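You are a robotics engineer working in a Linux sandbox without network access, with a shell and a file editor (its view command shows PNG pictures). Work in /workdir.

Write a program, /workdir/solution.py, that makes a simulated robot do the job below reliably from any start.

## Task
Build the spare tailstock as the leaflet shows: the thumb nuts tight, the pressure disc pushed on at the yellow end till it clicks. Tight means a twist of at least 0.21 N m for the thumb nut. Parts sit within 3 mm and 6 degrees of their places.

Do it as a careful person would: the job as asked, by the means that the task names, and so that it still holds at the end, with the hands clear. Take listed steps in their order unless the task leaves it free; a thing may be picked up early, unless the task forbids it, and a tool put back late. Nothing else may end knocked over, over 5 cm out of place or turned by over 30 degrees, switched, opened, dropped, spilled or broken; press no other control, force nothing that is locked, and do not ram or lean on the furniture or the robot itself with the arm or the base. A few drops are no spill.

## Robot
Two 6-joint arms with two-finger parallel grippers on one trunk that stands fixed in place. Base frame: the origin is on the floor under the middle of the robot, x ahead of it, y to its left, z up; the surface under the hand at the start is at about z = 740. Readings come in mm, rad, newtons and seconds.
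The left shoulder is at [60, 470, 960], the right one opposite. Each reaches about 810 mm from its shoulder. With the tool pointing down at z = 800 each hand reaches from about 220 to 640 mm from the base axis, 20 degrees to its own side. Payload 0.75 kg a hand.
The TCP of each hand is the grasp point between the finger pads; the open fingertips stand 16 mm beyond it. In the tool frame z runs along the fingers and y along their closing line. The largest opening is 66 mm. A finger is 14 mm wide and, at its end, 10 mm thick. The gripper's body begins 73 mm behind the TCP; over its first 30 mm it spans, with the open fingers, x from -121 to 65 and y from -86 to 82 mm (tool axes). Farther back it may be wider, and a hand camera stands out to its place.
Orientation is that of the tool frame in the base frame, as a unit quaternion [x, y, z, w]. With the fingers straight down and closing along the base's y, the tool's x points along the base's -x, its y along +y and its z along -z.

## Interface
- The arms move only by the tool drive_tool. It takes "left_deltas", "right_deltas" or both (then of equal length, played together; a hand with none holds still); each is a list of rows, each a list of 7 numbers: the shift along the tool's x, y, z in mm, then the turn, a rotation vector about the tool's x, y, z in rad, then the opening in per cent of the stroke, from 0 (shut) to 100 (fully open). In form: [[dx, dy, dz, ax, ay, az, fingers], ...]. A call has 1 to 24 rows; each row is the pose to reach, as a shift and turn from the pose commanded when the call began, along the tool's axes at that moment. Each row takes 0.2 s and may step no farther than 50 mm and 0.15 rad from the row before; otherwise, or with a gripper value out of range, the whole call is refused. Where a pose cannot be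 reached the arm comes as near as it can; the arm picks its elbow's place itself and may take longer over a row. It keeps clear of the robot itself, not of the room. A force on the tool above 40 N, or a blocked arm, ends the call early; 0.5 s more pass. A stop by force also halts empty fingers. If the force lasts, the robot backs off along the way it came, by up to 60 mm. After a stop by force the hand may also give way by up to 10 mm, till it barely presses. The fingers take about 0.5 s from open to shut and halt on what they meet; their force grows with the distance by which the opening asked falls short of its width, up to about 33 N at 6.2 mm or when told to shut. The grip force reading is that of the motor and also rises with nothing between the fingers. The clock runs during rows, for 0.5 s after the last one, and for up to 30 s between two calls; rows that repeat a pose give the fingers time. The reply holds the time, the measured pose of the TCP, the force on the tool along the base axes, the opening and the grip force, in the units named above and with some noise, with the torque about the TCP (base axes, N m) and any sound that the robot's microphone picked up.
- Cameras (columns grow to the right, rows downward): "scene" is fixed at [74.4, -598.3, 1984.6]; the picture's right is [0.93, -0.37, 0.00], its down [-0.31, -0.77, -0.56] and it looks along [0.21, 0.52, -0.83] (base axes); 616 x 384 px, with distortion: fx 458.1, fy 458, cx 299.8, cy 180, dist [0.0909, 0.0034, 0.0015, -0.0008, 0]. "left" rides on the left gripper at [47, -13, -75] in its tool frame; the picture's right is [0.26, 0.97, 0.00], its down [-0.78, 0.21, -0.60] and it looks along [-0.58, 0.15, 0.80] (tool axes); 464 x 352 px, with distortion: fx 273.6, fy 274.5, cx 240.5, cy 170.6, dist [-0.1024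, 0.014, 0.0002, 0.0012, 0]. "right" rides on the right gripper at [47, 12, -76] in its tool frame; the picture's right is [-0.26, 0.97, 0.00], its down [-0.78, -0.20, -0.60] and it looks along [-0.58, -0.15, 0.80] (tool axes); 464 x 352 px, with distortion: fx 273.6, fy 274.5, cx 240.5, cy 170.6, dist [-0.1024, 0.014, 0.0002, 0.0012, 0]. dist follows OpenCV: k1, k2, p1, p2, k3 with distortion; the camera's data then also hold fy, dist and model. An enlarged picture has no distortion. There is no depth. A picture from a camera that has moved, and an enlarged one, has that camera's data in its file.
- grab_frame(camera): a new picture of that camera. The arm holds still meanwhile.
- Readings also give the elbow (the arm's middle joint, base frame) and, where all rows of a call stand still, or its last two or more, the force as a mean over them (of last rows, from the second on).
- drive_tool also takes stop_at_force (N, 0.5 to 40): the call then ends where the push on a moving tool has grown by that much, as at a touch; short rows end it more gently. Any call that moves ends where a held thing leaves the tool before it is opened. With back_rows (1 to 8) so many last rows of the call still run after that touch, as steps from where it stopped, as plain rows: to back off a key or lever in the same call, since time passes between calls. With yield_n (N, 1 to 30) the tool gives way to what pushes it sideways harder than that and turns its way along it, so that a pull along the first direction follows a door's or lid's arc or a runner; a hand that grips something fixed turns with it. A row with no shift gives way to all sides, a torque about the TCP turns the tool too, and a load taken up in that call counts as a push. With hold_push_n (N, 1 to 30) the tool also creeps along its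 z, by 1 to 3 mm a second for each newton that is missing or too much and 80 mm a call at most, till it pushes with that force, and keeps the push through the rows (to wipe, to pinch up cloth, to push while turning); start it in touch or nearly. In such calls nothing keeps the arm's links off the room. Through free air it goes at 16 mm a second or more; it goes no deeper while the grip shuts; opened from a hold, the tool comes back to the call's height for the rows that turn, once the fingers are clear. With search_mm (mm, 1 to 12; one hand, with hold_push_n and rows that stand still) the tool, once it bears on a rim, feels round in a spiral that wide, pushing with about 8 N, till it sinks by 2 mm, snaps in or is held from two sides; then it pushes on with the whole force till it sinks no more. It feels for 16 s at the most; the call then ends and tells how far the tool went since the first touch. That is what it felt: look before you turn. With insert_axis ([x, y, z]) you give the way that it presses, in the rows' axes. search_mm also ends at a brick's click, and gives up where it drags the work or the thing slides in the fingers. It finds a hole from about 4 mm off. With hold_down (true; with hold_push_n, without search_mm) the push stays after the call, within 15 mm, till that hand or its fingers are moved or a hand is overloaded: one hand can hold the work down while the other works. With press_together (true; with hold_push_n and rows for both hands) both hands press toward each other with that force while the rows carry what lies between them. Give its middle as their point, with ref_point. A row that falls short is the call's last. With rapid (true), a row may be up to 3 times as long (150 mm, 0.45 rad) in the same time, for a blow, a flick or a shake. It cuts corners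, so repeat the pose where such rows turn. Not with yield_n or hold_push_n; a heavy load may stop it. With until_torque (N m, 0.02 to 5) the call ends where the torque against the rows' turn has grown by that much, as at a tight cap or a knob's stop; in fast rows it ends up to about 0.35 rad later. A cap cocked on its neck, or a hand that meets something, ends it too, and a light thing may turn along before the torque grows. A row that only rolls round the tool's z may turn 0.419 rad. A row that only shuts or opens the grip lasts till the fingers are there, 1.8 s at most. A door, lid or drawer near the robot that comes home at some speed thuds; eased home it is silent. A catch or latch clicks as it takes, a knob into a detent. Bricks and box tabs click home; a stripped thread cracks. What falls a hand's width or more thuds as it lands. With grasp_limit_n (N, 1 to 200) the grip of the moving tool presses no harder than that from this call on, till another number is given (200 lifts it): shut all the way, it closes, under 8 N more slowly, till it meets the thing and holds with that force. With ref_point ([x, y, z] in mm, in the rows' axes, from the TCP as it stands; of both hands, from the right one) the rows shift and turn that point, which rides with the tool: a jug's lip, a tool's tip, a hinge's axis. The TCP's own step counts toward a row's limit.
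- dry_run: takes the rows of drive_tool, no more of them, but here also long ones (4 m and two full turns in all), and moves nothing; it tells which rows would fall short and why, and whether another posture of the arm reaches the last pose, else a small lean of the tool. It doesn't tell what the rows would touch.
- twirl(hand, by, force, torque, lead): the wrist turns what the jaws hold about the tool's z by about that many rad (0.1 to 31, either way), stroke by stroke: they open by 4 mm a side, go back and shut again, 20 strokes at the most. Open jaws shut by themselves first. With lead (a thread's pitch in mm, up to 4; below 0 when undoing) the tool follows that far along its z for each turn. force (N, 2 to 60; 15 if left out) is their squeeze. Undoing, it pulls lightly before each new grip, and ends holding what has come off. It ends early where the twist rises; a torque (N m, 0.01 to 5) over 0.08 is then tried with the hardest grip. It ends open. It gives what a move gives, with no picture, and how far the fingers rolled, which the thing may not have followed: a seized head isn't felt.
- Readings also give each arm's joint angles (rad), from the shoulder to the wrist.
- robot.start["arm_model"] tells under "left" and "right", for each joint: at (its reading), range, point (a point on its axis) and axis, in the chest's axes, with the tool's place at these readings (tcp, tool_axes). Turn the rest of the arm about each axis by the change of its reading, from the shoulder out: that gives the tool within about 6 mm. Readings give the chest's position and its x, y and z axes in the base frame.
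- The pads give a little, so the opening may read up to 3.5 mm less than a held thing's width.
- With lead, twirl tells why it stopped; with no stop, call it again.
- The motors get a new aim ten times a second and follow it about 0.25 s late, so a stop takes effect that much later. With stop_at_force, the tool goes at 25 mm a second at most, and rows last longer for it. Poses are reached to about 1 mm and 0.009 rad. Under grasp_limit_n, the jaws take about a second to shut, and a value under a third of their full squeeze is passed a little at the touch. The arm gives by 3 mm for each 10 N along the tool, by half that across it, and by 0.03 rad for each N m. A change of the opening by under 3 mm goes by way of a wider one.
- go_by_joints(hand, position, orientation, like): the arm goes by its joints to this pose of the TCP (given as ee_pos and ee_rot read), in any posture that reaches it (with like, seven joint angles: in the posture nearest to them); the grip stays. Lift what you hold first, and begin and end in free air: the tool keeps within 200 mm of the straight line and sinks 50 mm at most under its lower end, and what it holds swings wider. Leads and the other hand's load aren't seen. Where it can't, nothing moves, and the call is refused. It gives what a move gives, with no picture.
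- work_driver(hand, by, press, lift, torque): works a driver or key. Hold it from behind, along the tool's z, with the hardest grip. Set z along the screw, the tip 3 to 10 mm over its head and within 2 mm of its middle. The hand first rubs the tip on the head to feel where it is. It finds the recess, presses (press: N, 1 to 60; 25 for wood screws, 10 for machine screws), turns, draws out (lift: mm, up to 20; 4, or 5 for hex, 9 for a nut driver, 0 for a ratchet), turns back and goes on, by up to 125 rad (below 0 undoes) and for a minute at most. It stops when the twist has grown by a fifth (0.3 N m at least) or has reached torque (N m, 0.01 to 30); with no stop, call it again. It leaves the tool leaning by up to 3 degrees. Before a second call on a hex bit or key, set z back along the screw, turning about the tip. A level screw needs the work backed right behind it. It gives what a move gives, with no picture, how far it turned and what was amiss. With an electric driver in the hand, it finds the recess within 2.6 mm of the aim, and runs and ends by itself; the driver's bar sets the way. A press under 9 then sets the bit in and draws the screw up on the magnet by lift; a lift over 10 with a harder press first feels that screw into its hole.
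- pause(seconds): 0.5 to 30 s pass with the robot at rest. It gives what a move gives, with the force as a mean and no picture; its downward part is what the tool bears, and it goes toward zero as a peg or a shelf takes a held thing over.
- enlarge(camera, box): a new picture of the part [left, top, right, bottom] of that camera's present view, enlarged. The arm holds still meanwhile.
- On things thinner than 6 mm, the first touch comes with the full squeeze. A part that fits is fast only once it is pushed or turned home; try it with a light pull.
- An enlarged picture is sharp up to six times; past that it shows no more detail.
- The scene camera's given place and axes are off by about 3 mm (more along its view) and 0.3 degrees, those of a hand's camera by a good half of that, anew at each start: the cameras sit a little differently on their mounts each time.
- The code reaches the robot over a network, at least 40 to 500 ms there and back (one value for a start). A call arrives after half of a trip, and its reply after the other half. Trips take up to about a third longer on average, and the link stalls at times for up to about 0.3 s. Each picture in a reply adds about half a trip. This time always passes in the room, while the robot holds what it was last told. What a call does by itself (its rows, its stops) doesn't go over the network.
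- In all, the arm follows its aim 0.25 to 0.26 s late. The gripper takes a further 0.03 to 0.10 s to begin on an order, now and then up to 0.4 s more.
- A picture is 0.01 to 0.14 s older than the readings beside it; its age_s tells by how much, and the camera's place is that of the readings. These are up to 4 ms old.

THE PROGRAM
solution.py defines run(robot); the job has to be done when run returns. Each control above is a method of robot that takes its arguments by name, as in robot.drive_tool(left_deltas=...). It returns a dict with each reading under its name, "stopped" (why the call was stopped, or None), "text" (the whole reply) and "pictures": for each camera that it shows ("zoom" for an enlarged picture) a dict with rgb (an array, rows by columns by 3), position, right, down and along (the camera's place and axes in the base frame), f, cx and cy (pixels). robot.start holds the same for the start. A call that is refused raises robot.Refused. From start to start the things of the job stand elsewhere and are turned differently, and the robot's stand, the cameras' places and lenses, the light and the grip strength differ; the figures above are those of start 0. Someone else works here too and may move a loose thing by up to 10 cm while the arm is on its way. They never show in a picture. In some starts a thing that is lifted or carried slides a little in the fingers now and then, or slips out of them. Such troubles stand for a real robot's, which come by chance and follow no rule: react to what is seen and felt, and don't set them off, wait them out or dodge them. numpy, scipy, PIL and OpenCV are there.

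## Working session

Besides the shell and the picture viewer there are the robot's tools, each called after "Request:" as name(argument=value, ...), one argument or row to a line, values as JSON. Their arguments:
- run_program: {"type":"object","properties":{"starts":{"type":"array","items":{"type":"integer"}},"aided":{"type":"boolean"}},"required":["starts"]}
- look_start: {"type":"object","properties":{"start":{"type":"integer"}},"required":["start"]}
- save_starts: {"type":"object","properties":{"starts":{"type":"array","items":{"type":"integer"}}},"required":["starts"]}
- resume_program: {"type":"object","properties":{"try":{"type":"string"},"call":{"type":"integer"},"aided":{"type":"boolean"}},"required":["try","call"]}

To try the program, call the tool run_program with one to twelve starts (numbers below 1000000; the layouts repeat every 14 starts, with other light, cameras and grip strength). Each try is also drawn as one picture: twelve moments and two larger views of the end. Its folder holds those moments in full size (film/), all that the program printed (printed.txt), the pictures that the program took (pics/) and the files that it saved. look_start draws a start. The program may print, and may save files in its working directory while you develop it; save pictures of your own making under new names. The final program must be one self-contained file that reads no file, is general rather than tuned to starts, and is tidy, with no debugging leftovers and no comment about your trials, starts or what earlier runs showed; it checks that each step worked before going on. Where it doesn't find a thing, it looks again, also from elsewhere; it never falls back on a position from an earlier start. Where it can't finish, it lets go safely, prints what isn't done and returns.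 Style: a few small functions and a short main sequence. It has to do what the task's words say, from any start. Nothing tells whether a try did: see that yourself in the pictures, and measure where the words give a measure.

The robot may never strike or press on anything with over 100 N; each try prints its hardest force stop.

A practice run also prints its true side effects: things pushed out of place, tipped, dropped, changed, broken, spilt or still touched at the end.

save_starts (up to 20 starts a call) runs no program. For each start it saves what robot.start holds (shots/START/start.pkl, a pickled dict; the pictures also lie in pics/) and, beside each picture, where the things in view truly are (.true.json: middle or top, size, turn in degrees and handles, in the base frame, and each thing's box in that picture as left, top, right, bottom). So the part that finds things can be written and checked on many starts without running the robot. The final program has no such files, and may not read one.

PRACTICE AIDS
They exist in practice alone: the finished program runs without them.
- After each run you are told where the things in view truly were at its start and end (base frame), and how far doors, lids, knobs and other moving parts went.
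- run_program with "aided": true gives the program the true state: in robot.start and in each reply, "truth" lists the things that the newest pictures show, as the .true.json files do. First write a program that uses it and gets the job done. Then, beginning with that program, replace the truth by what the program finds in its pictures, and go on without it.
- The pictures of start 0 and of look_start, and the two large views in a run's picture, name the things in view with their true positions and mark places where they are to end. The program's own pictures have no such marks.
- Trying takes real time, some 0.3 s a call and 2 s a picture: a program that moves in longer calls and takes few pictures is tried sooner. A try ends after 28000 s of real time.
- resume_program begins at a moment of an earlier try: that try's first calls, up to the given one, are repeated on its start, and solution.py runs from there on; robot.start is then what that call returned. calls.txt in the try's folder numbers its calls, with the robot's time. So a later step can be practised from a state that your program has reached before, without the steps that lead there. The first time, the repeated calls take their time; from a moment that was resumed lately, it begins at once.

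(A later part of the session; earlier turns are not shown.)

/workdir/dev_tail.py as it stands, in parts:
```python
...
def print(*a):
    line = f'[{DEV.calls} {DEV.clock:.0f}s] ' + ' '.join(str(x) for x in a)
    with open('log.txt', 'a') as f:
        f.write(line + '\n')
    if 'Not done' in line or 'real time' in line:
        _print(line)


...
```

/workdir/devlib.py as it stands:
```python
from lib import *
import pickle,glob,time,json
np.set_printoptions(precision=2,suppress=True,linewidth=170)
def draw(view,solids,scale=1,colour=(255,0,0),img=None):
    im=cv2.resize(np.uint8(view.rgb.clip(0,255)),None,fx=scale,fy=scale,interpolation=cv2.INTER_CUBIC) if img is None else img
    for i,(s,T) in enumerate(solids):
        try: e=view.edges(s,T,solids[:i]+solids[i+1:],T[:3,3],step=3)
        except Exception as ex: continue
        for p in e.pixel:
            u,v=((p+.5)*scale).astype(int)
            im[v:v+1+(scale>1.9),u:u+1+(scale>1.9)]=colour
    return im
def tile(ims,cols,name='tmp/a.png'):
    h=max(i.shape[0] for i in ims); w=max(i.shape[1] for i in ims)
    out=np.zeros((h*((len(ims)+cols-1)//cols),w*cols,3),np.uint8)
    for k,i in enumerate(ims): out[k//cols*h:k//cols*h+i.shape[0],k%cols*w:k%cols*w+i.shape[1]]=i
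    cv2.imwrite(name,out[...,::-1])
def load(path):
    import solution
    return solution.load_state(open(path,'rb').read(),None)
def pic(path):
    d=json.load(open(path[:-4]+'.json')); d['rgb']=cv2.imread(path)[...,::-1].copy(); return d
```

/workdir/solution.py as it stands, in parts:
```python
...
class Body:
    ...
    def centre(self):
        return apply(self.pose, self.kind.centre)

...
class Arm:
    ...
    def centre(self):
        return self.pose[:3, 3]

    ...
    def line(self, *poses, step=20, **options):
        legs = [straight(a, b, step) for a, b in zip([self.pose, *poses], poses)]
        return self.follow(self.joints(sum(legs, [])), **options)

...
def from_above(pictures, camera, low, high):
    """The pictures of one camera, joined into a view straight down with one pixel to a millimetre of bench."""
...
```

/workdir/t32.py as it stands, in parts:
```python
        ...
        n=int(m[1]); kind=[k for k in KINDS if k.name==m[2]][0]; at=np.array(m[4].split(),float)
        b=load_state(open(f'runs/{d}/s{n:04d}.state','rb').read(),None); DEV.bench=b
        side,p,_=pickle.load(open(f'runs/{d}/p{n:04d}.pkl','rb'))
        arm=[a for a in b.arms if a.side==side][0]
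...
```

```bash
cd /workdir && python3 - <<'E'
import json,glob
for s in range(14):
    f=glob.glob(f'shots/{s}/pics/*scene*.true.json')
    if not f: continue
    t=json.load(open(f[0])); t=t if isinstance(t,list) else t.get('things',t)
    print(s,[(x['name'][:9],x['centre'][:2],x.get('tilt')) for x in t if 'nut' in x['name'] and 'board' not in x['name']], 'minx',min((x.get('centre') or [999])[0] for x in t))
E
awk -F'[][ ]' '$2>=896 && $2<=934' runs/029_start98/log.txt | sed 's/array//g' | cut -c1-200
```

```text
3 [('thumb nut', [428.0, -101.0], 180), ('thumb nut', [324.0, -181.0], 0), ('thumb nut', [320.0, -239.0], 0), ('thumb nut', [362.0, -327.0], 0)] minx 320.0
5 [('thumb nut', [285.0, -105.0], 0), ('thumb nut', [347.0, -205.0], 0), ('thumb nut', [351.0, -302.0], 0)] minx 251.0
7 [('thumb nut', [411.0, 4.0], 0), ('thumb nut', [289.0, -59.0], 0), ('thumb nut', [490.0, -55.0], 0), ('thumb nut', [421.0, -218.0], 0)] minx 289.0
10 [('thumb nut', [275.0, -136.0], 0), ('thumb nut', [232.0, -244.0], 0), ('thumb nut', [342.0, -317.0], 0), ('thumb nut', [501.0, -425.0], 0)] minx 232.0
[896 1930s]   taken True width 54.7 of 56
[897 1932s]       move r 4 by [-0.1  0.1 29.9] miss [-0.4  0.1  2.4] dq [  0 -52 -10  -7  62  14] mq [ 0 -6  4  2  0 -6] shift [ 1.1  2.5 -5.6] F [-2.5, -1.5, -2.7] R 518
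[898 1935s]       move r 12 by [-62.9 113.1 148.7] miss [ 0.4 -0.4  2.9] dq [ 360 -196 -128 -431   29 1011] mq [-4 -5 -2  9  2 -5] shift [ 0.8  2.9 -5.7] F [5.5, 11.0, 2.5] R 536
[899 1935s]     fit plate 0.84/141 moved [ 0.39 -0.66 -0.71] 0.1
[899 1935s]     fit spindle 0.00/0 moved [0. 0. 0.] 0.0
[899 1935s]     fit disc* 0.74/238 moved [-0.07  0.04  0.19] 0.4
[900 1939s]       move r 9 by [  57.7  -22.2 -161. ] miss [-2.8  0.2 -2.3] dq [-116  239  133  -27 -389  -25] mq [ 5  2  4 -5  0  7] shift [ 2.6  2.4 -4.8] F [4.8, 8.5, -2.6] R 516
[901 1941s]       move r 4 by [ 2.8 21.1  2.6] miss [-0.8 -0.9 -2.1] dq [  18   55 -117    8   58    1] mq [ 0  3  1  0  3 -2] shift [ 2.8  2.5 -4.7] F [1.9, 2.9, -2.8] R 534
[902 1941s]     fit plate 0.76/9 moved [-0.11 -0.84 -1.48] 0.2
[902 1941s]     fit spindle 0.00/0 moved [0. 0. 0.] 0.0
[902 1941s]     fit disc* 0.74/236 moved [-0.06 -0.05  0.16] 0.2
[903 1944s]       move r 3 by [ 0.8 10.2  0.6] miss [ 1.3 -1.3 -0.1] dq [ 10  30 -62   0  32   6] mq [-4  1 -1  3  3 -4] shift [ 2.5  2.7 -4.8] F [-4.4, -5.6, -3.1] R 542
[904 1946s]       move r 4 by [-1.3  1.4  0.3] miss [ 0.5 -0.4  0.9] dq [ 3  0  1 -3 -2  4] mq [-2 -1 -1  3  3 -6] shift [ 2.3  2.8 -5.1] F [-1.4, -2.2, -1.9] R 542
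[905 1947s]       move r 3 by [-0.5 10.4 -1. ] miss [ 1.6 -2.7  0.4] dq [ 11  33 -62   0  29   8] mq [-4  0 -3 -1 11 -5] shift [ 2.3  2.8 -5.1] F [5.4, 6.6, 1.1] R 550
[906 1949s]       move r 3 by [-1.5  9.3 -0.3] miss [ 2.2 -7.3 -1.1] dq [ 10  22 -41   2  11   5] mq [ -8  -1   2   1  23 -12] shift [ 2.3  2.8 -5.1] F [-2.1, -4.7, -0.3] R 556
[906 1949s]   sweep 3.5 short [ 2.2 -7.3 -1.2]
[907 1954s]       move r 21 by [-5.7  7.3  1.1] miss [ 5.3 -4.  -5.5] dq [ 13  -6  14  -4 -29  21] mq [-10  14  -9  -3   3  -5] shift [ 2.3  2.8 -5.1] F [12.2, 17.0, -3.5] R 554
[908 1956s]       move r 2 by [-1.8  4.   5.5] miss [ 0.9 -3.9 -4.6] dq [ 4 -5 -6  6  3 -3] mq [-5  5  4  1  4 -3] shift [ 2.3  2.8 -5.1] F [2.0, 1.6, -5.9] R 556
[909 1956s]     fit plate 0.86/19 moved [-0.41  0.11 -0.39] 0.0
[909 1956s]     fit spindle 0.00/0 moved [0. 0. 0.] 0.0
[909 1956s]     fit disc* 0.38/242 moved [-0.28  0.12  0.81] 3.6
[909 1956s]     fit disc* 0.72/226 moved [-0.57 -0.96  1.63] 15.3
[910 1958s]       move r 3 by [ -1.4 -13.4   3.4] miss [0.9 0.2 3.2] dq [  40  145 -308 -120  393   52] mq [-2 -6  1  3 -1 -2] shift [ 2.3  2.8 -5.1] F [-8.1, -13.9, -2.7] R 586
[911 1960s]       move r 3 by [ -0.8 -12.1  -2.7] miss [0.1 0.5 0.3] dq [ -8 -54 118  -9 -58  14] mq [-1  1 -3  5  1 -3] shift [ 2.2  2.7 -5.2] F [-2.9, -5.2, -2.7] R 576
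[912 1960s]     fit plate 0.79/56 moved [-0.42  0.27 -0.27] 0.1
[912 1960s]     fit spindle 0.77/13 moved [-0.21  0.15  0.42] 0.3
[912 1960s]     fit disc* 0.75/227 moved [ 0.08  0.1  -0.2 ] 0.6
[913 1963s]       move r 4 by [-0.7 15.9 -0.2] miss [-0.3  0.1  0.6] dq [  14   70 -139    7   62  -13] mq [ 0  1 -5  2  6 -1] shift [ 2.3  2.6 -5.2] F [0.2, 0.7, -2.5] R 588
[914 1965s]       move r 3 by [ 0.5  9.9 -0.5] miss [ 0.6 -2.1  0.5] dq [   8   66 -131    3   61  -15] mq [ -3 -13  23   1 -10   6] shift [ 2.3  2.6 -5.2] F [5.1, 10.7, -2.5] R 596
[915 1966s] STOPPED drive_tool stopped in row 5 (right hand): the force on the tool passed its limit at 40 N (the readings are from after the stop); the commanded pose is now the measured one
[915 1966s]       move r 3 by [-1.2  7.5 -0.5] miss [-0.3 -4.4  4.6] dq [   8   60 -119    1   57  -17] mq [ -6 -12   4  12  22 -15] shift [ 2.3  2.6 -5.2] F [-8.9, -15.8, -2.7] R 600
[916 1966s]     fit plate 0.72/11 moved [ 0.32 -1.09 -1.34] 0.2
[916 1966s]     fit spindle 0.77/37 moved [-0.37 -0.01  1.13] 0.2
[916 1966s]     fit disc* 0.77/228 moved [ 0.24 -0.36 -0.71] 8.5
[917 1969s] STOPPED drive_tool stopped in row 5 (right hand): the force on the tool passed its limit at 40 N (the readings are from after the stop); the commanded pose is now the measured one
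[917 1969s]       move r 3 by [  0.8 -17.4  -5.2] miss [-0.5 16.4  4.7] dq [ -41 -260  539   33 -424   31] mq [  31  152 -321  -18  259   -5] shift [ 2.3  2.6 -5.2] F [-14.2, -24.8, -1.9] R 558
[918 1970s] STOPPED drive_tool stopped in row 4 (right hand): the force on the tool passed its limit at 40 N (the readings are from after the stop); the commanded pose is now the measured one
[918 1970s]       move r 5 by [-0.5 -0.8 96.1] miss [ -3.5   4.1 -85.8] dq [   0  -49 -224   16  260  -85] mq [   7   56  175   -7 -209   66] shift [ 2.3  2.6 -5.2] F [11.5, 21.4, 5.4] R 600
[919 1973s]       move r 7 by [-53.4  -7.2 144.5] miss [ 1.7  1.2 10.3] dq [  64 -386  256   27   44   23] mq [ -2 -17   1  -1 -12   3] shift [  1.5   3.1 -11.1] F [-5.3, -9.9, -6.5] R 570
[920 1973s]     fit plate 0.83/142 moved [-0.74  0.33 -0.51] 0.1
[920 1973s]     fit spindle 0.00/0 moved [0. 0. 0.] 0.0
[920 1973s]     fit disc* 0.35/235 moved [ 0.31 -0.23 -0.9 ] 2.3
[920 1973s]     fit disc* 0.41/273 moved [ 1.72  2.34 -4.26] 24.9
[920 1973s]     fit disc* 0.70/289 moved [ 1.75 -0.69 -4.61] 32.4
[921 1978s]       move r 10 by [  55.3  -46.1 -170.3] miss [-3.   6.9  2. ] dq [ -290     2   742  1267 -1067 -1322] mq [  2   6 -11  74  21 -74] shift [ 1.4  0.9 -7.1] F [-5.7, -4.2, -1.1] R 457
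[922 1979s]       move r 1 by [ 3.4  2.  -1.6] miss [-2.   0.7 -1.5] dq [  10    9  -22 -138  -18  149] mq [ -5   4   0  67  19 -65] shift [ 1.1  1.5 -4.6] F [0.2, -0.5, -1.4] R 464
[923 1979s]     fit plate 0.73/28 moved [ 1.41 -1.03 -0.48] 0.2
[923 1979s]     fit spindle 0.00/0 moved [0. 0. 0.] 0.0
[923 1979s]     fit disc* 0.72/296 moved [-0.04 -0.03  0.01] 0.2
[924 1982s]       move r 5 by [ 3.3 20.   0.9] miss [-1.8  0.1 -1.6] dq [  36   37  -85 -235  -10  262] mq [ -3   3   2  47  10 -52] shift [ 0.7  2.3 -3.4] F [2.4, 3.2, -3.3] R 480
[925 1984s]       move r 4 by [1.4 0.2 1.7] miss [-5.1 -0.  -2.7] dq [  3  -2  -1 -47  -9  51] mq [  3   0   7  14  10 -13] shift [ 1.1  2.4 -3.1] F [-1.0, -0.4, -2.1] R 480
[926 1986s]       move r 4 by [5.  0.1 2.7] miss [-1.7  0.9 -1.8] dq [ -3   0  -6 -14  -9  12] mq [ -1   5  -5  14  14 -17] shift [ 0.8  2.4 -2.6] F [2.2, 3.7, -3.4] R 480
[927 1987s]       move r 4 by [ 1.7 -0.9  1.8] miss [-2.1 -0.6 -1.3] dq [  1  -5   5 -14 -13  16] mq [ -2   0   4  27  10 -32] shift [ 0.7  2.7 -2.2] F [0.5, 0.3, -1.9] R 480
[928 1989s]       move r 3 by [ 2.2 10.6  1.3] miss [ 0.  0. -0.] dq [ 15  20 -45 -96   0 111] mq [ -2   1  -2   9   5 -13] shift [ 0.7  2.7 -2.2] F [-1.1, -2.5, -2.9] R 488
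[929 1990s]       move r 2 by [-0.1  6.5  0.1] miss [ 1.2 -1.1 -0.7] dq [ 10  12 -26 -52   2  62] mq [-2  1 -1 -5  1  9] shift [ 0.7  2.7 -2.2] F [-4.4, -4.0, -2.2] R 493
[930 1990s]     fit plate 0.84/87 moved [ 1.25 -0.78 -0.19] 0.2
[930 1990s]     fit spindle 0.00/0 moved [0. 0. 0.] 0.0
[930 1990s]     fit disc* 0.74/298 moved [-0.   -0.09 -0.12] 0.5
[930 1990s]   mounted True [ 0.57 -5.13 -0.64 -0.53  0.28 -0.06] tool [ -2.57 -16.63   8.21] q6 -1.37 w 54.6 F [-4.4, -4.0, -2.2] [0.11, -0.09, -0.09]
[931 1993s] TEXT drive_tool ['heard: snap']
[931 1993s]       move r 4 by [ 0.2  6.8 -0.1] miss [ 0.2 -2.6  0.2] dq [  8  14 -30 -43   8  51] mq [-3 -5  7 -5  3 -1] shift [ 0.7  2.7 -2.2] F [-5.7, -5.7, 0.3] R 498
[933 1996s]       move r 4 by [-14.3 -14.1  40.2] miss [-0.6 -0.5 -2.6] dq [   4 -135  104  -56   23   62] mq [ -2   3   5  31  -5 -33] shift [ 0.4  3.1 -1.5] F [4.9, 5.3, -1.2] R 479
[934 1996s]     fit plate 0.85/121 moved [ 0.35 -0.52 -0.58] 0.1
[934 1996s]     fit spindle 0.00/0 moved [0. 0. 0.] 0.0
[934 1996s]     fit disc 0.75/200 moved [-0.37  0.18  0.19] 0.3
[934 1996s]   SEATED leave True [ 0.58 -0.79 -0.41 -0.89  0.34  0.39] tool [-16.99 -25.81  48.25] q6 -1.28 w 63.8 F [4.9, 5.3, -1.2] [-0.2, 0.17, 0.16]
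[934 1996s]   SEATED press True [ 0.58 -0.79 -0.41 -0.89  0.34  0.39] tool [-16.99 -25.81  48.25] q6 -1.28 w 63.8 F [4.9, 5.3, -1.2] [-0.2, 0.17, 0.16]
```

```bash
cd /workdir && for d in runs/02[469]_*; do f=$d/log.txt; if grep -q "===== 13" $f; then echo "--- $d"; sed -n '/===== 13/,$p' $f | tac | sed '/take disc/q' | tac | grep -v "fit plate\|fit spindle" | sed 's/dq \[[^]]*\] //; s/shift \[[^]]*\] //; s/   */ /g' | awk '/fit disc\*/{c++} c>=2 || /take/' | cut -d' ' -f3- | cut -c1-130 | head -14; fi; done
```

```text
--- runs/024_start0
take disc left at [297. 123. 768.] tool z [ 0.08 0.04 -1. ] cost 2.1 relay None
taken True width 54.8 of 56
fit disc* 0.70/238 moved [-0.01 0.06 0.1 ] 0.1
fit disc* 0.71/236 moved [-0.02 0.07 0.13] 0.1
fit disc* 0.71/236 moved [-0.02 0.07 0.13] 0.1
move l 3 by [-0.7 11.4 -0.5] miss [ 0.1 0.2 -0.2] mq [ 0 -1 2 2 -2 -2] F [5.2, -5.7, -2.4] R 557
move l 3 by [-0.1 9.7 0.2] miss [-0.2 -0.9 0.7] mq [-1 -2 3 0 -5 -1] F [0.5, -0.2, -2.6] R 549
move l 2 by [ 0.2 7.3 -0.7] miss [-0.2 -1.4 -0.3] mq [-2 0 1 3 -6 -3] F [8.7, -9.8, -2.3] R 544
fit disc* 0.73/209 moved [-0.01 0.05 0.06] 0.1
mounted True [ 0.14 -8.38 -0.44 -0.28 -0.32 -0.28] tool [ -1.72 -13.18 9.13] q6 0.71 w 54.8 F [8.7, -9.8, -2.3] [0.03, 0.11, 0.01]
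TEXT drive_tool ['heard: snap']
move l 5 by [0.1 8.7 0. ] miss [-0.4 -2.7 0.7] mq [-3 2 -6 -1 -1 -3] F [4.5, -8.1, -1.6] R 537
move l 4 by [-8. 2.4 44.3] miss [-1.3 -0.5 -2.6] mq [-2 2 5 -1 -7 -4] F [8.8, -11.1, 1.3] R 535
fit disc 0.74/156 moved [-0.55 -0.09 -0.24] 0.3
--- runs/024_start12
take disc left at [604. 30. 777.] tool z [ 0.47 -0.34 -0.81] cost 5.9 relay None
taken True width 53.8 of 56
fit disc* 0.69/206 moved [-0.23 2.18 -5.99] 1.2
fit disc* 0.69/204 moved [-0.31 2.22 -6.32] 1.7
move l 10 by [ 4.3 -119.2 -139.3] miss [-0.1 -1.2 3.6] mq [ -3 4 -22 8 23 -9] F [0.0, 1.6, -1.8] R 563
move l 4 by [ 0.1 22.2 -3.5] miss [ 0.3 0.5 -5.2] mq [ 0 11 -3 4 -3 3] F [0.9, -2.6, -3.8] R 548
fit disc* 0.69/203 moved [-0.08 0.2 -0.56] 0.5
fit disc* 0.70/202 moved [-0.1 0.25 -0.74] 0.6
fit disc* 0.69/200 moved [-0.2 0.3 -0.92] 0.9
move l 3 by [-0.8 9.8 4.9] miss [1.6 0.5 1.3] mq [ 1 -1 -3 6 1 3] F [7.6, -6.5, -3.4] R 541
move l 4 by [-1.6 -0.5 -1.2] miss [-1.3 0. 0.6] mq [-2 -3 3 2 1 -5] F [3.3, -4.1, -3.4] R 541
move l 4 by [ 1.3 -0. -0.6] miss [ 0.2 0.6 -0.6] mq [ 0 4 -8 6 10 -4] F [-1.4, 1.9, -3.5] R 541
move l 3 by [-0.1 9.4 0.5] miss [-0. -0.8 0.3] mq [-1 2 -5 1 4 0] F [11.7, -10.9, -2.2] R 534
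move l 2 by [ 0.1 7.3 -0.3] miss [-0.4 -0.3 0.5] mq [-1 -1 0 0 1 2] F [6.6, -5.7, -3.5] R 529
--- runs/024_start2
take disc right at [ 562. -151. 777.] tool z [ 0.18 0.07 -0.98] cost 2.2 relay None
taken True width 55.0 of 56
fit disc* 0.74/241 moved [-0. -0.08 0.21] 0.2
move r 3 by [ 1.4 11.6 0.5] miss [-0.9 0.3 0.2] mq [ 2 -2 4 -1 -2 1] F [4.0, 3.3, -1.7] R 492
move r 3 by [ 1. 9.7 -0.2] miss [ 0.3 -3.3 1. ] mq [-4 -6 7 -3 2 1] F [0.5, -0.7, -3.3] R 498
move r 3 by [-0.2 9.8 -1. ] miss [ 0.5 -1.9 1.1] mq [-3 -3 2 -2 4 -2] F [-9.9, -9.8, -3.4] R 503
fit disc* 0.75/233 moved [-0.01 -0.03 0.02] 0.0
mounted True [ 1.68 -7.56 1.4 -0.16 -0.01 0.21] tool [ 1.69 -14.48 10.39] q6 -0.81 w 55.0 F [-9.9, -9.8, -3.4] [0.18, -0.18, -0.06
move r 5 by [-0. 9.3 -0.1] miss [ 1.2 -4. 0. ] mq [-6 0 0 -5 9 -2] F [2.9, 0.2, -0.4] R 509
TEXT drive_tool ['heard: snap']
move r 4 by [-1.1 6.9 0. ] miss [ 0.1 -5.5 -0.3] mq [-6 -5 10 -7 6 -9] F [-8.8, -11.5, -4.5] R 511
move r 4 by [ 0. -1.7 44.9] miss [-0.8 -1.7 -0.9] mq [-2 -2 7 3 -1 -3] F [2.4, 3.0, -0.3] R 514
fit disc 0.69/174 moved [-0.12 -0.57 -0.38] 0.4
fit disc 0.68/175 moved [-0.07 -0.38 -0.8 ] 0.8
--- runs/026_start11
take disc right at [436. -11. 792.] tool z [-0.01 0.25 -0.97] cost 2.2 relay None
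taken True width 55.0 of 56
fit disc* 0.39/177 moved [ 0.87 5.03 -5.36] 10.0
fit disc* 0.44/193 moved [ 0.52 1.92 -3.83] 19.0
move r 10 by [ 29.6 -23.8 -181.5] miss [0.4 1.7 3.7] mq [ 0 -4 -6 6 5 -1] F [-6.6, -6.9, -3.1] R 501
move r 4 by [-0.6 19.3 -3.7] miss [0.7 1. 3.4] mq [ 0 -6 0 1 -1 -3] F [5.6, 6.5, -1.9] R 516
fit disc* 0.22/244 moved [-0.05 1. 0.19] 1.8
fit disc* 0.39/192 moved [ 0.88 3.3 -6.02] 14.6
fit disc* 0.37/186 moved [ 0.93 4.15 -6.59] 12.5
move r 2 by [-1. -6.4 -2.3] miss [0.5 0.6 1.1] mq [ 0 -2 1 1 -5 -2] F [-7.0, -7.2, -3.4] R 512
fit disc* 0.24/246 moved [-0.25 1.01 0.39] 1.6
fit disc* 0.22/244 moved [-0.31 2.4 1.34] 6.5
fit disc* 0.28/171 moved [ 6.1 -12.31 -31.44] 8.4
move r 2 by [-0.5 -6.9 -1.1] miss [ 0.5 -0.3 -1.3] mq [-2 1 3 4 -7 -5] F [-2.4, -2.4, -4.3] R 507
--- runs/026_start4
take disc left at [603. 135. 777.] tool z [ 0.47 0.19 -0.86] cost 4.9 relay None
taken True width 54.7 of 56
fit disc* 0.71/228 moved [-0.07 -0.17 0.41] 0.4
move l 3 by [-0.7 11.2 0.6] miss [ 0.8 -1.6 0.4] mq [ -1 5 -12 1 5 -3] F [1.3, -0.3, -3.8] R 548
move l 4 by [-0.9 1.6 -0.5] miss [-0.8 -0.1 -0.5] mq [-1 0 1 -1 0 3] F [-0.3, -0.3, -2.1] R 548
move l 3 by [ 0.9 10.1 0.5] miss [-0.1 -0.9 -0.1] mq [-1 2 -2 1 0 1] F [4.2, -7.1, -1.8] R 540
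move l 2 by [0.1 7.4 0.1] miss [-0.1 -0.2 -0.3] mq [ 0 1 0 -1 -1 1] F [2.4, -4.3, -1.8] R 535
fit disc* 0.72/229 moved [-0. -0.06 0.05] 0.1
mounted True [ 0.15 -6.32 -0.25 -0.15 0. -0.23] tool [ -1.79 -13.19 10.26] q6 -2.54 w 54.7 F [2.4, -4.3, -1.8] [-0.09, 0.06, 0.01]
TEXT drive_tool ['heard: snap']
move l 4 by [0.1 7.4 0.1] miss [-0.8 -3. 0.5] mq [-4 -1 0 -2 -8 3] F [4.7, -6.8, -3.7] R 530
move l 4 by [-8. -1.4 44.3] miss [-0.9 0.7 -2.6] mq [-1 3 4 1 -1 1] F [5.8, -7.5, -1.6] R 531
fit disc 0.61/172 moved [ 0.23 -0.23 -0.11] 0.2
fit disc 0.63/172 moved [ 0.25 -0.2 -0.14] 0.8
--- runs/026_start5
take disc left at [560. 47. 777.] tool z [ 0.35 -0.13 -0.93] cost 3.1 relay None
taken True width 54.7 of 56
fit disc* 0.75/228 moved [ 0.01 -0.01 0.27] 0.2
move l 3 by [-0.3 12. -1.3] miss [ 0.1 -1. 0. ] mq [-1 0 1 1 -6 -6] F [3.1, -5.9, -2.2] R 532
move l 3 by [-0.1 11. -0. ] miss [ 0.8 -0.5 0.2] mq [ 1 0 0 -1 -5 0] F [2.7, -3.3, -3.0] R 525
move l 2 by [-0.8 6.9 -0.2] miss [ 0.4 -0.5 0.3] mq [ 0 3 -6 0 5 2] F [4.3, -5.5, -2.6] R 520
fit disc* 0.69/227 moved [-0.01 -0.08 0.15] 0.0
fit disc* 0.69/226 moved [-0.02 -0.12 0.23] 0.1
fit disc* 0.69/225 moved [-0.03 -0.11 0.21] 0.1
mounted True [ 0.3 -7.56 0.52 -0. 0.04 -0.01] tool [ 0.3 -10.25 9.19] q6 -2.37 w 54.6 F [4.3, -5.5, -2.6] [-0.04, -0.18, -0.02]
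TEXT drive_tool ['heard: snap']
move l 4 by [-0.1 8. -0. ] miss [-0.1 -2.4 -0.7] mq [-3 5 -7 -1 -1 -1] F [12.1, -13.9, -0.2] R 514
move l 4 by [-0.1 3.8 44.8] miss [-0.3 1.3 -2.2] mq [ 0 2 3 2 0 -5] F [6.0, -6.2, -0.8] R 518
fit disc 0.62/160 moved [ 0.1 0.07 -0.12] 0.1
--- runs/026_start7
take disc left at [622. 79. 777.] tool z [ 0.49 -0.18 -0.85] cost 4.8 relay None
taken True width 54.8 of 56
fit disc* 0.69/229 moved [-0.09 -1.19 0.48] 1.0
fit disc* 0.70/229 moved [-0.11 -1.17 0.48] 1.2
move l 10 by [ 1.1 -80.2 -167.9] miss [0.8 0.6 0.9] mq [ 1 0 -4 2 5 2] F [-4.5, 5.5, -3.5] R 550
move l 4 by [-1. 20.1 -0.9] miss [ 1.4 -0.9 0.9] mq [ 1 -1 -1 0 -5 3] F [1.3, -2.0, -3.0] R 535
fit disc* 0.71/220 moved [0.01 0. 0.18] 0.3
move l 3 by [-2.6 10.5 -1. ] miss [ 0.2 -0.4 0.3] mq [ 0 1 -3 0 1 1] F [6.3, -5.4, -2.6] R 528
move l 3 by [-0.2 10.4 -0.3] miss [ 0.5 -2. 0.9] mq [-2 1 -5 1 -2 0] F [6.7, -5.9, -3.1] R 521
move l 3 by [-0.5 8.5 -0.9] miss [-0.1 -0.6 0.8] mq [-1 -2 2 -1 -3 0] F [0.0, 0.3, -2.5] R 517
fit disc* 0.63/223 moved [-0.02 -0.08 0.23] 0.2
fit disc* 0.63/220 moved [-0.03 -0.1 0.28] 0.3
fit disc* 0.63/224 moved [-0.05 -0.11 0.3 ] 0.4
mounted True [ 0.35 -5.73 0.42 -0.08 -0.02 0.19] tool [ 0.37 -9.86 10.6 ] q6 -2.20 w 54.8 F [0.0, 0.3, -2.5] [-0.11, -0.1, 0.04]
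--- runs/026_start8
take disc left at [570. 113. 777.] tool z [ 0.16 -0.18 -0.97] cost 3.2 relay None
taken True width 55.0 of 56
fit disc* 0.75/231 moved [0.03 0.04 0.27] 0.2
move l 3 by [-1. 11.6 -1.8] miss [ 0.8 -0.3 0.2] mq [ 1 1 -3 -2 0 7] F [5.6, -7.4, -2.3] R 535
move l 3 by [-0.7 10.3 -0.2] miss [-0.1 0.9 0.4] mq [ 0 -2 3 4 1 -2] F [-3.7, 5.2, -3.4] R 527
move l 2 by [ 0.1 5.5 -0.3] miss [ 0.1 -1. 0.7] mq [-1 1 -4 0 2 0] F [1.1, -2.2, -2.1] R 522
fit disc* 0.69/229 moved [-0.01 -0.07 0.07] 0.1
fit disc* 0.68/235 moved [-0.02 -0.09 0.13] 0.1
fit disc* 0.69/236 moved [-0.03 -0.09 0.12] 0.1
mounted True [ 0.41 -7.09 0.8 -0.13 -0.02 0.27] tool [ 0.41 -10.01 7.64] q6 -2.35 w 55.0 F [1.1, -2.2, -2.1] [0.0, 0.07, 0.04]
TEXT drive_tool ['heard: snap']
move l 4 by [ 0. 7.8 -0.1] miss [-0.8 -3.2 0.5] mq [-4 4 -9 -4 1 7] F [7.2, -10.0, -3.2] R 517
move l 4 by [-0. 4.1 44.7] miss [ 0.3 1.9 -0.7] mq [2 0 2 2 3 2] F [1.8, -0.9, -0.8] R 520
fit disc 0.64/168 moved [ 0.23 0.15 -0.47] 0.2
--- runs/029_start0
take disc right at [430. -27. 768.] tool z [-0.17 0.34 -0.93] cost 2.5 legs 1 w 56 relay None
taken True width 55.0 of 56
fit disc* 0.67/252 moved [-0.13 0.25 0.4 ] 0.4
fit disc* 0.67/255 moved [-0.12 0.27 0.38] 0.4
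move r 9 by [ 59.2 -23. -158.6] miss [-0.3 -1.1 -0.7] mq [-1 0 1 2 3 1] F [-4.7, -6.1, -2.8] R 517
move r 4 by [ 0.3 22.4 1.1] miss [ 0.3 0.2 -0.1] mq [-1 3 -7 4 7 -3] F [0.6, 0.7, -1.6] R 534
fit disc* 0.70/252 moved [-0.11 -0.09 0.3 ] 0.4
fit disc* 0.71/254 moved [-0.17 -0.18 0.41] 0.5
fit disc* 0.71/254 moved [-0.18 -0.19 0.43] 0.5
move r 2 by [-0.2 -6. -0.1] miss [-0.8 1.2 0.4] mq [ 2 0 -2 1 0 1] F [-5.3, -5.2, -2.6] R 530
fit disc* 0.71/256 moved [-0.03 -0.06 0.06] 0.0
move r 3 by [ 0.9 14.7 -0.8] miss [ 0.3 -1.7 -1.2] mq [-2 -1 6 -1 -2 -1] F [-0.5, -1.6, -2.7] R 543
move r 4 by [-0.3 1.8 1.2] miss [ 0. -0.4 1.1] mq [-1 -1 -3 4 7 -1] F [-1.1, -0.4, -1.5] R 543
move r 3 by [-0. 10.3 -1.1] miss [ 1.1 -1.8 -0. ] mq [-2 0 0 -3 5 0] F [-2.3, -5.2, -2.3] R 552
--- runs/029_start10
take disc right at [ 532. -129. 777.] tool z [ 0.17 0. -0.98] cost 2.0 legs 1 w 56 relay None
taken True width 54.8 of 56
fit disc* 0.69/238 moved [ 0.06 -0.02 0.33] 0.5
fit disc* 0.69/238 moved [ 0.06 -0.02 0.29] 0.6
move r 9 by [ -0.5 -53.3 -168.9] miss [ 0.8 -1.2 2. ] mq [-4 -3 -2 2 8 -8] F [-3.7, -4.5, -2.3] R 444
move r 4 by [-1. 22.7 -1.6] miss [-0.3 -0.4 -0.3] mq [-1 -1 3 2 -2 0] F [2.7, 2.9, -1.8] R 458
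fit disc* 0.64/239 moved [0.02 0.01 0.19] 0.2
fit disc* 0.64/240 moved [0.04 0.01 0.2 ] 0.2
fit disc* 0.63/241 moved [0.05 0.03 0.18] 0.2
move r 3 by [ 0.3 10.8 0. ] miss [-1.1 1.1 -0.1] mq [2 1 0 3 0 1] F [3.1, 4.1, -3.1] R 466
move r 4 by [ 1.1 -1.1 0.2] miss [-0.1 -1.4 0.3] mq [-2 -1 2 -1 3 5] F [1.9, 1.0, -2.3] R 466
move r 3 by [ 0. 11.4 -0.3] miss [ 0.5 -1.6 -0.4] mq [-2 -1 4 -2 -2 2] F [-0.6, -1.9, -3.4] R 473
move r 3 by [-0.5 8.1 0.4] miss [0.8 0.1 0.5] mq [-1 -1 -1 -1 -1 1] F [4.0, 3.6, -2.0] R 478
fit disc* 0.66/238 moved [-0. -0.01 0.07] 0.0
--- runs/029_start3
take disc left at [332. -11. 768.] tool z [ 0.08 -0.04 -1. ] cost 2.1 legs 1 w 56 relay None
taken True width 54.6 of 56
fit disc* 0.70/232 moved [-0.01 0.02 0.05] 0.1
fit disc* 0.70/240 moved [-0.01 0.02 0.04] 0.2
fit disc* 0.69/244 moved [-0.02 0.04 0.06] 0.2
move l 2 by [0.6 9. 1.2] miss [ 1.3 -1.3 1.4] mq [ 0 1 -6 1 -1 1] F [6.0, -8.1, -3.1] R 560
move l 4 by [-1.3 1.3 -1.4] miss [-2.3 0.3 -6.9] mq [ -3 8 8 1 -10 -2] F [10.8, -14.8, -3.3] R 560
move l 5 by [ 2.3 -0.3 6.9] miss [ 2.3 -0.4 2.1] mq [ 2 4 -15 1 10 1] F [7.3, -10.7, -3.0] R 560
move l 4 by [-2.3 0.4 -2.1] miss [ 0.2 -0.5 1.3] mq [ 0 3 -11 -2 11 -1] F [-3.6, 4.4, -4.0] R 560
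move l 3 by [-0.3 10.5 -1.3] miss [-2.1 -3.1 2.1] mq [-6 -3 -1 -1 -1 -2] F [1.4, -3.1, -3.7] R 552
move l 3 by [ 2. 9.6 -2.1] miss [-2.5 -7.5 2. ] mq [ -9 0 -6 -8 -12 4] F [5.3, -11.5, -7.8] R 547
sweep 3.5 short [-2.5 -7.5 2. ]
move l 21 by [-1. 7.5 -2. ] miss [2.1 0.6 0.6] mq [ 3 2 -6 2 3 3] F [4.2, -3.4, -3.8] R 545
move l 1 by [ 1.4 -0.6 -0.6] miss [-1. 1.1 2.3] mq [ 0 -6 2 -1 9 -4] F [-3.0, 4.2, -2.7] R 547
--- runs/029_start6
take disc left at [562. 36. 777.] tool z [ 0.49 -0.14 -0.86] cost 3.5 legs 1 w 56 relay None
taken True width 54.6 of 56
fit disc* 0.70/230 moved [ 0.02 -0.22 0.69] 0.4
move l 3 by [-1.5 10.5 1.2] miss [-0.1 -1.5 1.8] mq [-2 -3 0 1 -3 -3] F [0.0, -2.0, -1.9] R 551
move l 4 by [ 0.2 1.5 -1.8] miss [-0.7 1.1 -1.4] mq [ 0 -4 13 0 -10 -1] F [9.7, -13.7, -1.9] R 551
move l 4 by [ 0.7 -1.1 1.4] miss [0.5 0.1 1.2] mq [ 0 -4 4 2 -4 -3] F [7.1, -9.1, -2.8] R 551
move l 3 by [-0.6 9.9 -1.2] miss [-0.6 -2. 0.3] mq [-2 -1 1 -3 -7 2] F [3.2, -4.7, -4.2] R 543
move l 3 by [ 0.6 8.5 -0.4] miss [-0.6 -0.7 -0.6] mq [-3 2 -2 3 1 -3] F [11.0, -12.2, -2.0] R 538
fit disc* 0.67/230 moved [ 0.01 -0.16 0.32] 0.2
fit disc* 0.68/229 moved [ 0. -0.23 0.47] 0.3
fit disc* 0.68/229 moved [ 0.01 -0.26 0.52] 0.5
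mounted True [ 0.36 -4.99 -0.89 -0.01 0.09 0.13] tool [ 0.39 -8.69 8.33] q6 -2.40 w 54.6 F [11.0, -12.2, -2.0] [0.25, 0.25, 0.01]
TEXT drive_tool ['heard: snap']
move l 4 by [-0.2 7.6 0.1] miss [ 0.6 -2.7 1.2] mq [ -2 -2 -1 -2 -10 6] F [3.5, -4.5, -4.8] R 533
--- runs/029_start98
take disc right at [ 437. -104. 768.] tool z [-0.09 0.15 -0.98] cost 2.3 legs 1 w 56 relay None
taken True width 54.7 of 56
fit disc* 0.74/236 moved [-0.06 -0.05 0.16] 0.2
move r 3 by [ 0.8 10.2 0.6] miss [ 1.3 -1.3 -0.1] mq [-4 1 -1 3 3 -4] F [-4.4, -5.6, -3.1] R 542
move r 4 by [-1.3 1.4 0.3] miss [ 0.5 -0.4 0.9] mq [-2 -1 -1 3 3 -6] F [-1.4, -2.2, -1.9] R 542
move r 3 by [-0.5 10.4 -1. ] miss [ 1.6 -2.7 0.4] mq [-4 0 -3 -1 11 -5] F [5.4, 6.6, 1.1] R 550
move r 3 by [-1.5 9.3 -0.3] miss [ 2.2 -7.3 -1.1] mq [ -8 -1 2 1 23 -12] F [-2.1, -4.7, -0.3] R 556
sweep 3.5 short [ 2.2 -7.3 -1.2]
move r 21 by [-5.7 7.3 1.1] miss [ 5.3 -4. -5.5] mq [-10 14 -9 -3 3 -5] F [12.2, 17.0, -3.5] R 554
move r 2 by [-1.8 4. 5.5] miss [ 0.9 -3.9 -4.6] mq [-5 5 4 1 4 -3] F [2.0, 1.6, -5.9] R 556
fit disc* 0.38/242 moved [-0.28 0.12 0.81] 3.6
fit disc* 0.72/226 moved [-0.57 -0.96 1.63] 15.3
move r 3 by [ -1.4 -13.4 3.4] miss [0.9 0.2 3.2] mq [-2 -6 1 3 -1 -2] F [-8.1, -13.9, -2.7] R 586
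move r 3 by [ -0.8 -12.1 -2.7] miss [0.1 0.5 0.3] mq [-1 1 -3 5 1 -3] F [-2.9, -5.2, -2.7] R 576
```

```bash
cd /workdir && cat > t33.py <<'E'
from devlib import *
import solution as S, sys
ims=[]
for d,n in [('029_start0',735),('029_start98',723),('029_start9',749),('029_start1',408),('029_start13',705),('029_start10',496)]:
    b=load(f'runs/{d}/s{n:04d}.state'); side,p,_=pickle.load(open(f'runs/{d}/p{n:04d}.pkl','rb'))
    arm=[a for a in b.arms if a.side==side][0]; y=arm.centre[1]
    top=S.from_above([p],arm.camera,np.array([120,y-130]),np.array([380,y+130]))
    im=cv2.resize(np.uint8(top.rgb.clip(0,255)),None,fx=2,fy=2)
    for x in range(140,380,20):
        cv2.putText(im,str(x),(0,2*(380-x)+4),0,.4,(255,0,0)); cv2.line(im,(30,2*(380-x)),(45,2*(380-x)),(255,0,0))
    cv2.line(im,(200,2*(380-b.front)),(320,2*(380-b.front)),(0,0,255))
    ims.append(im)
tile(ims,3)
E
python3 t33.py
```

```text
(no output)
```

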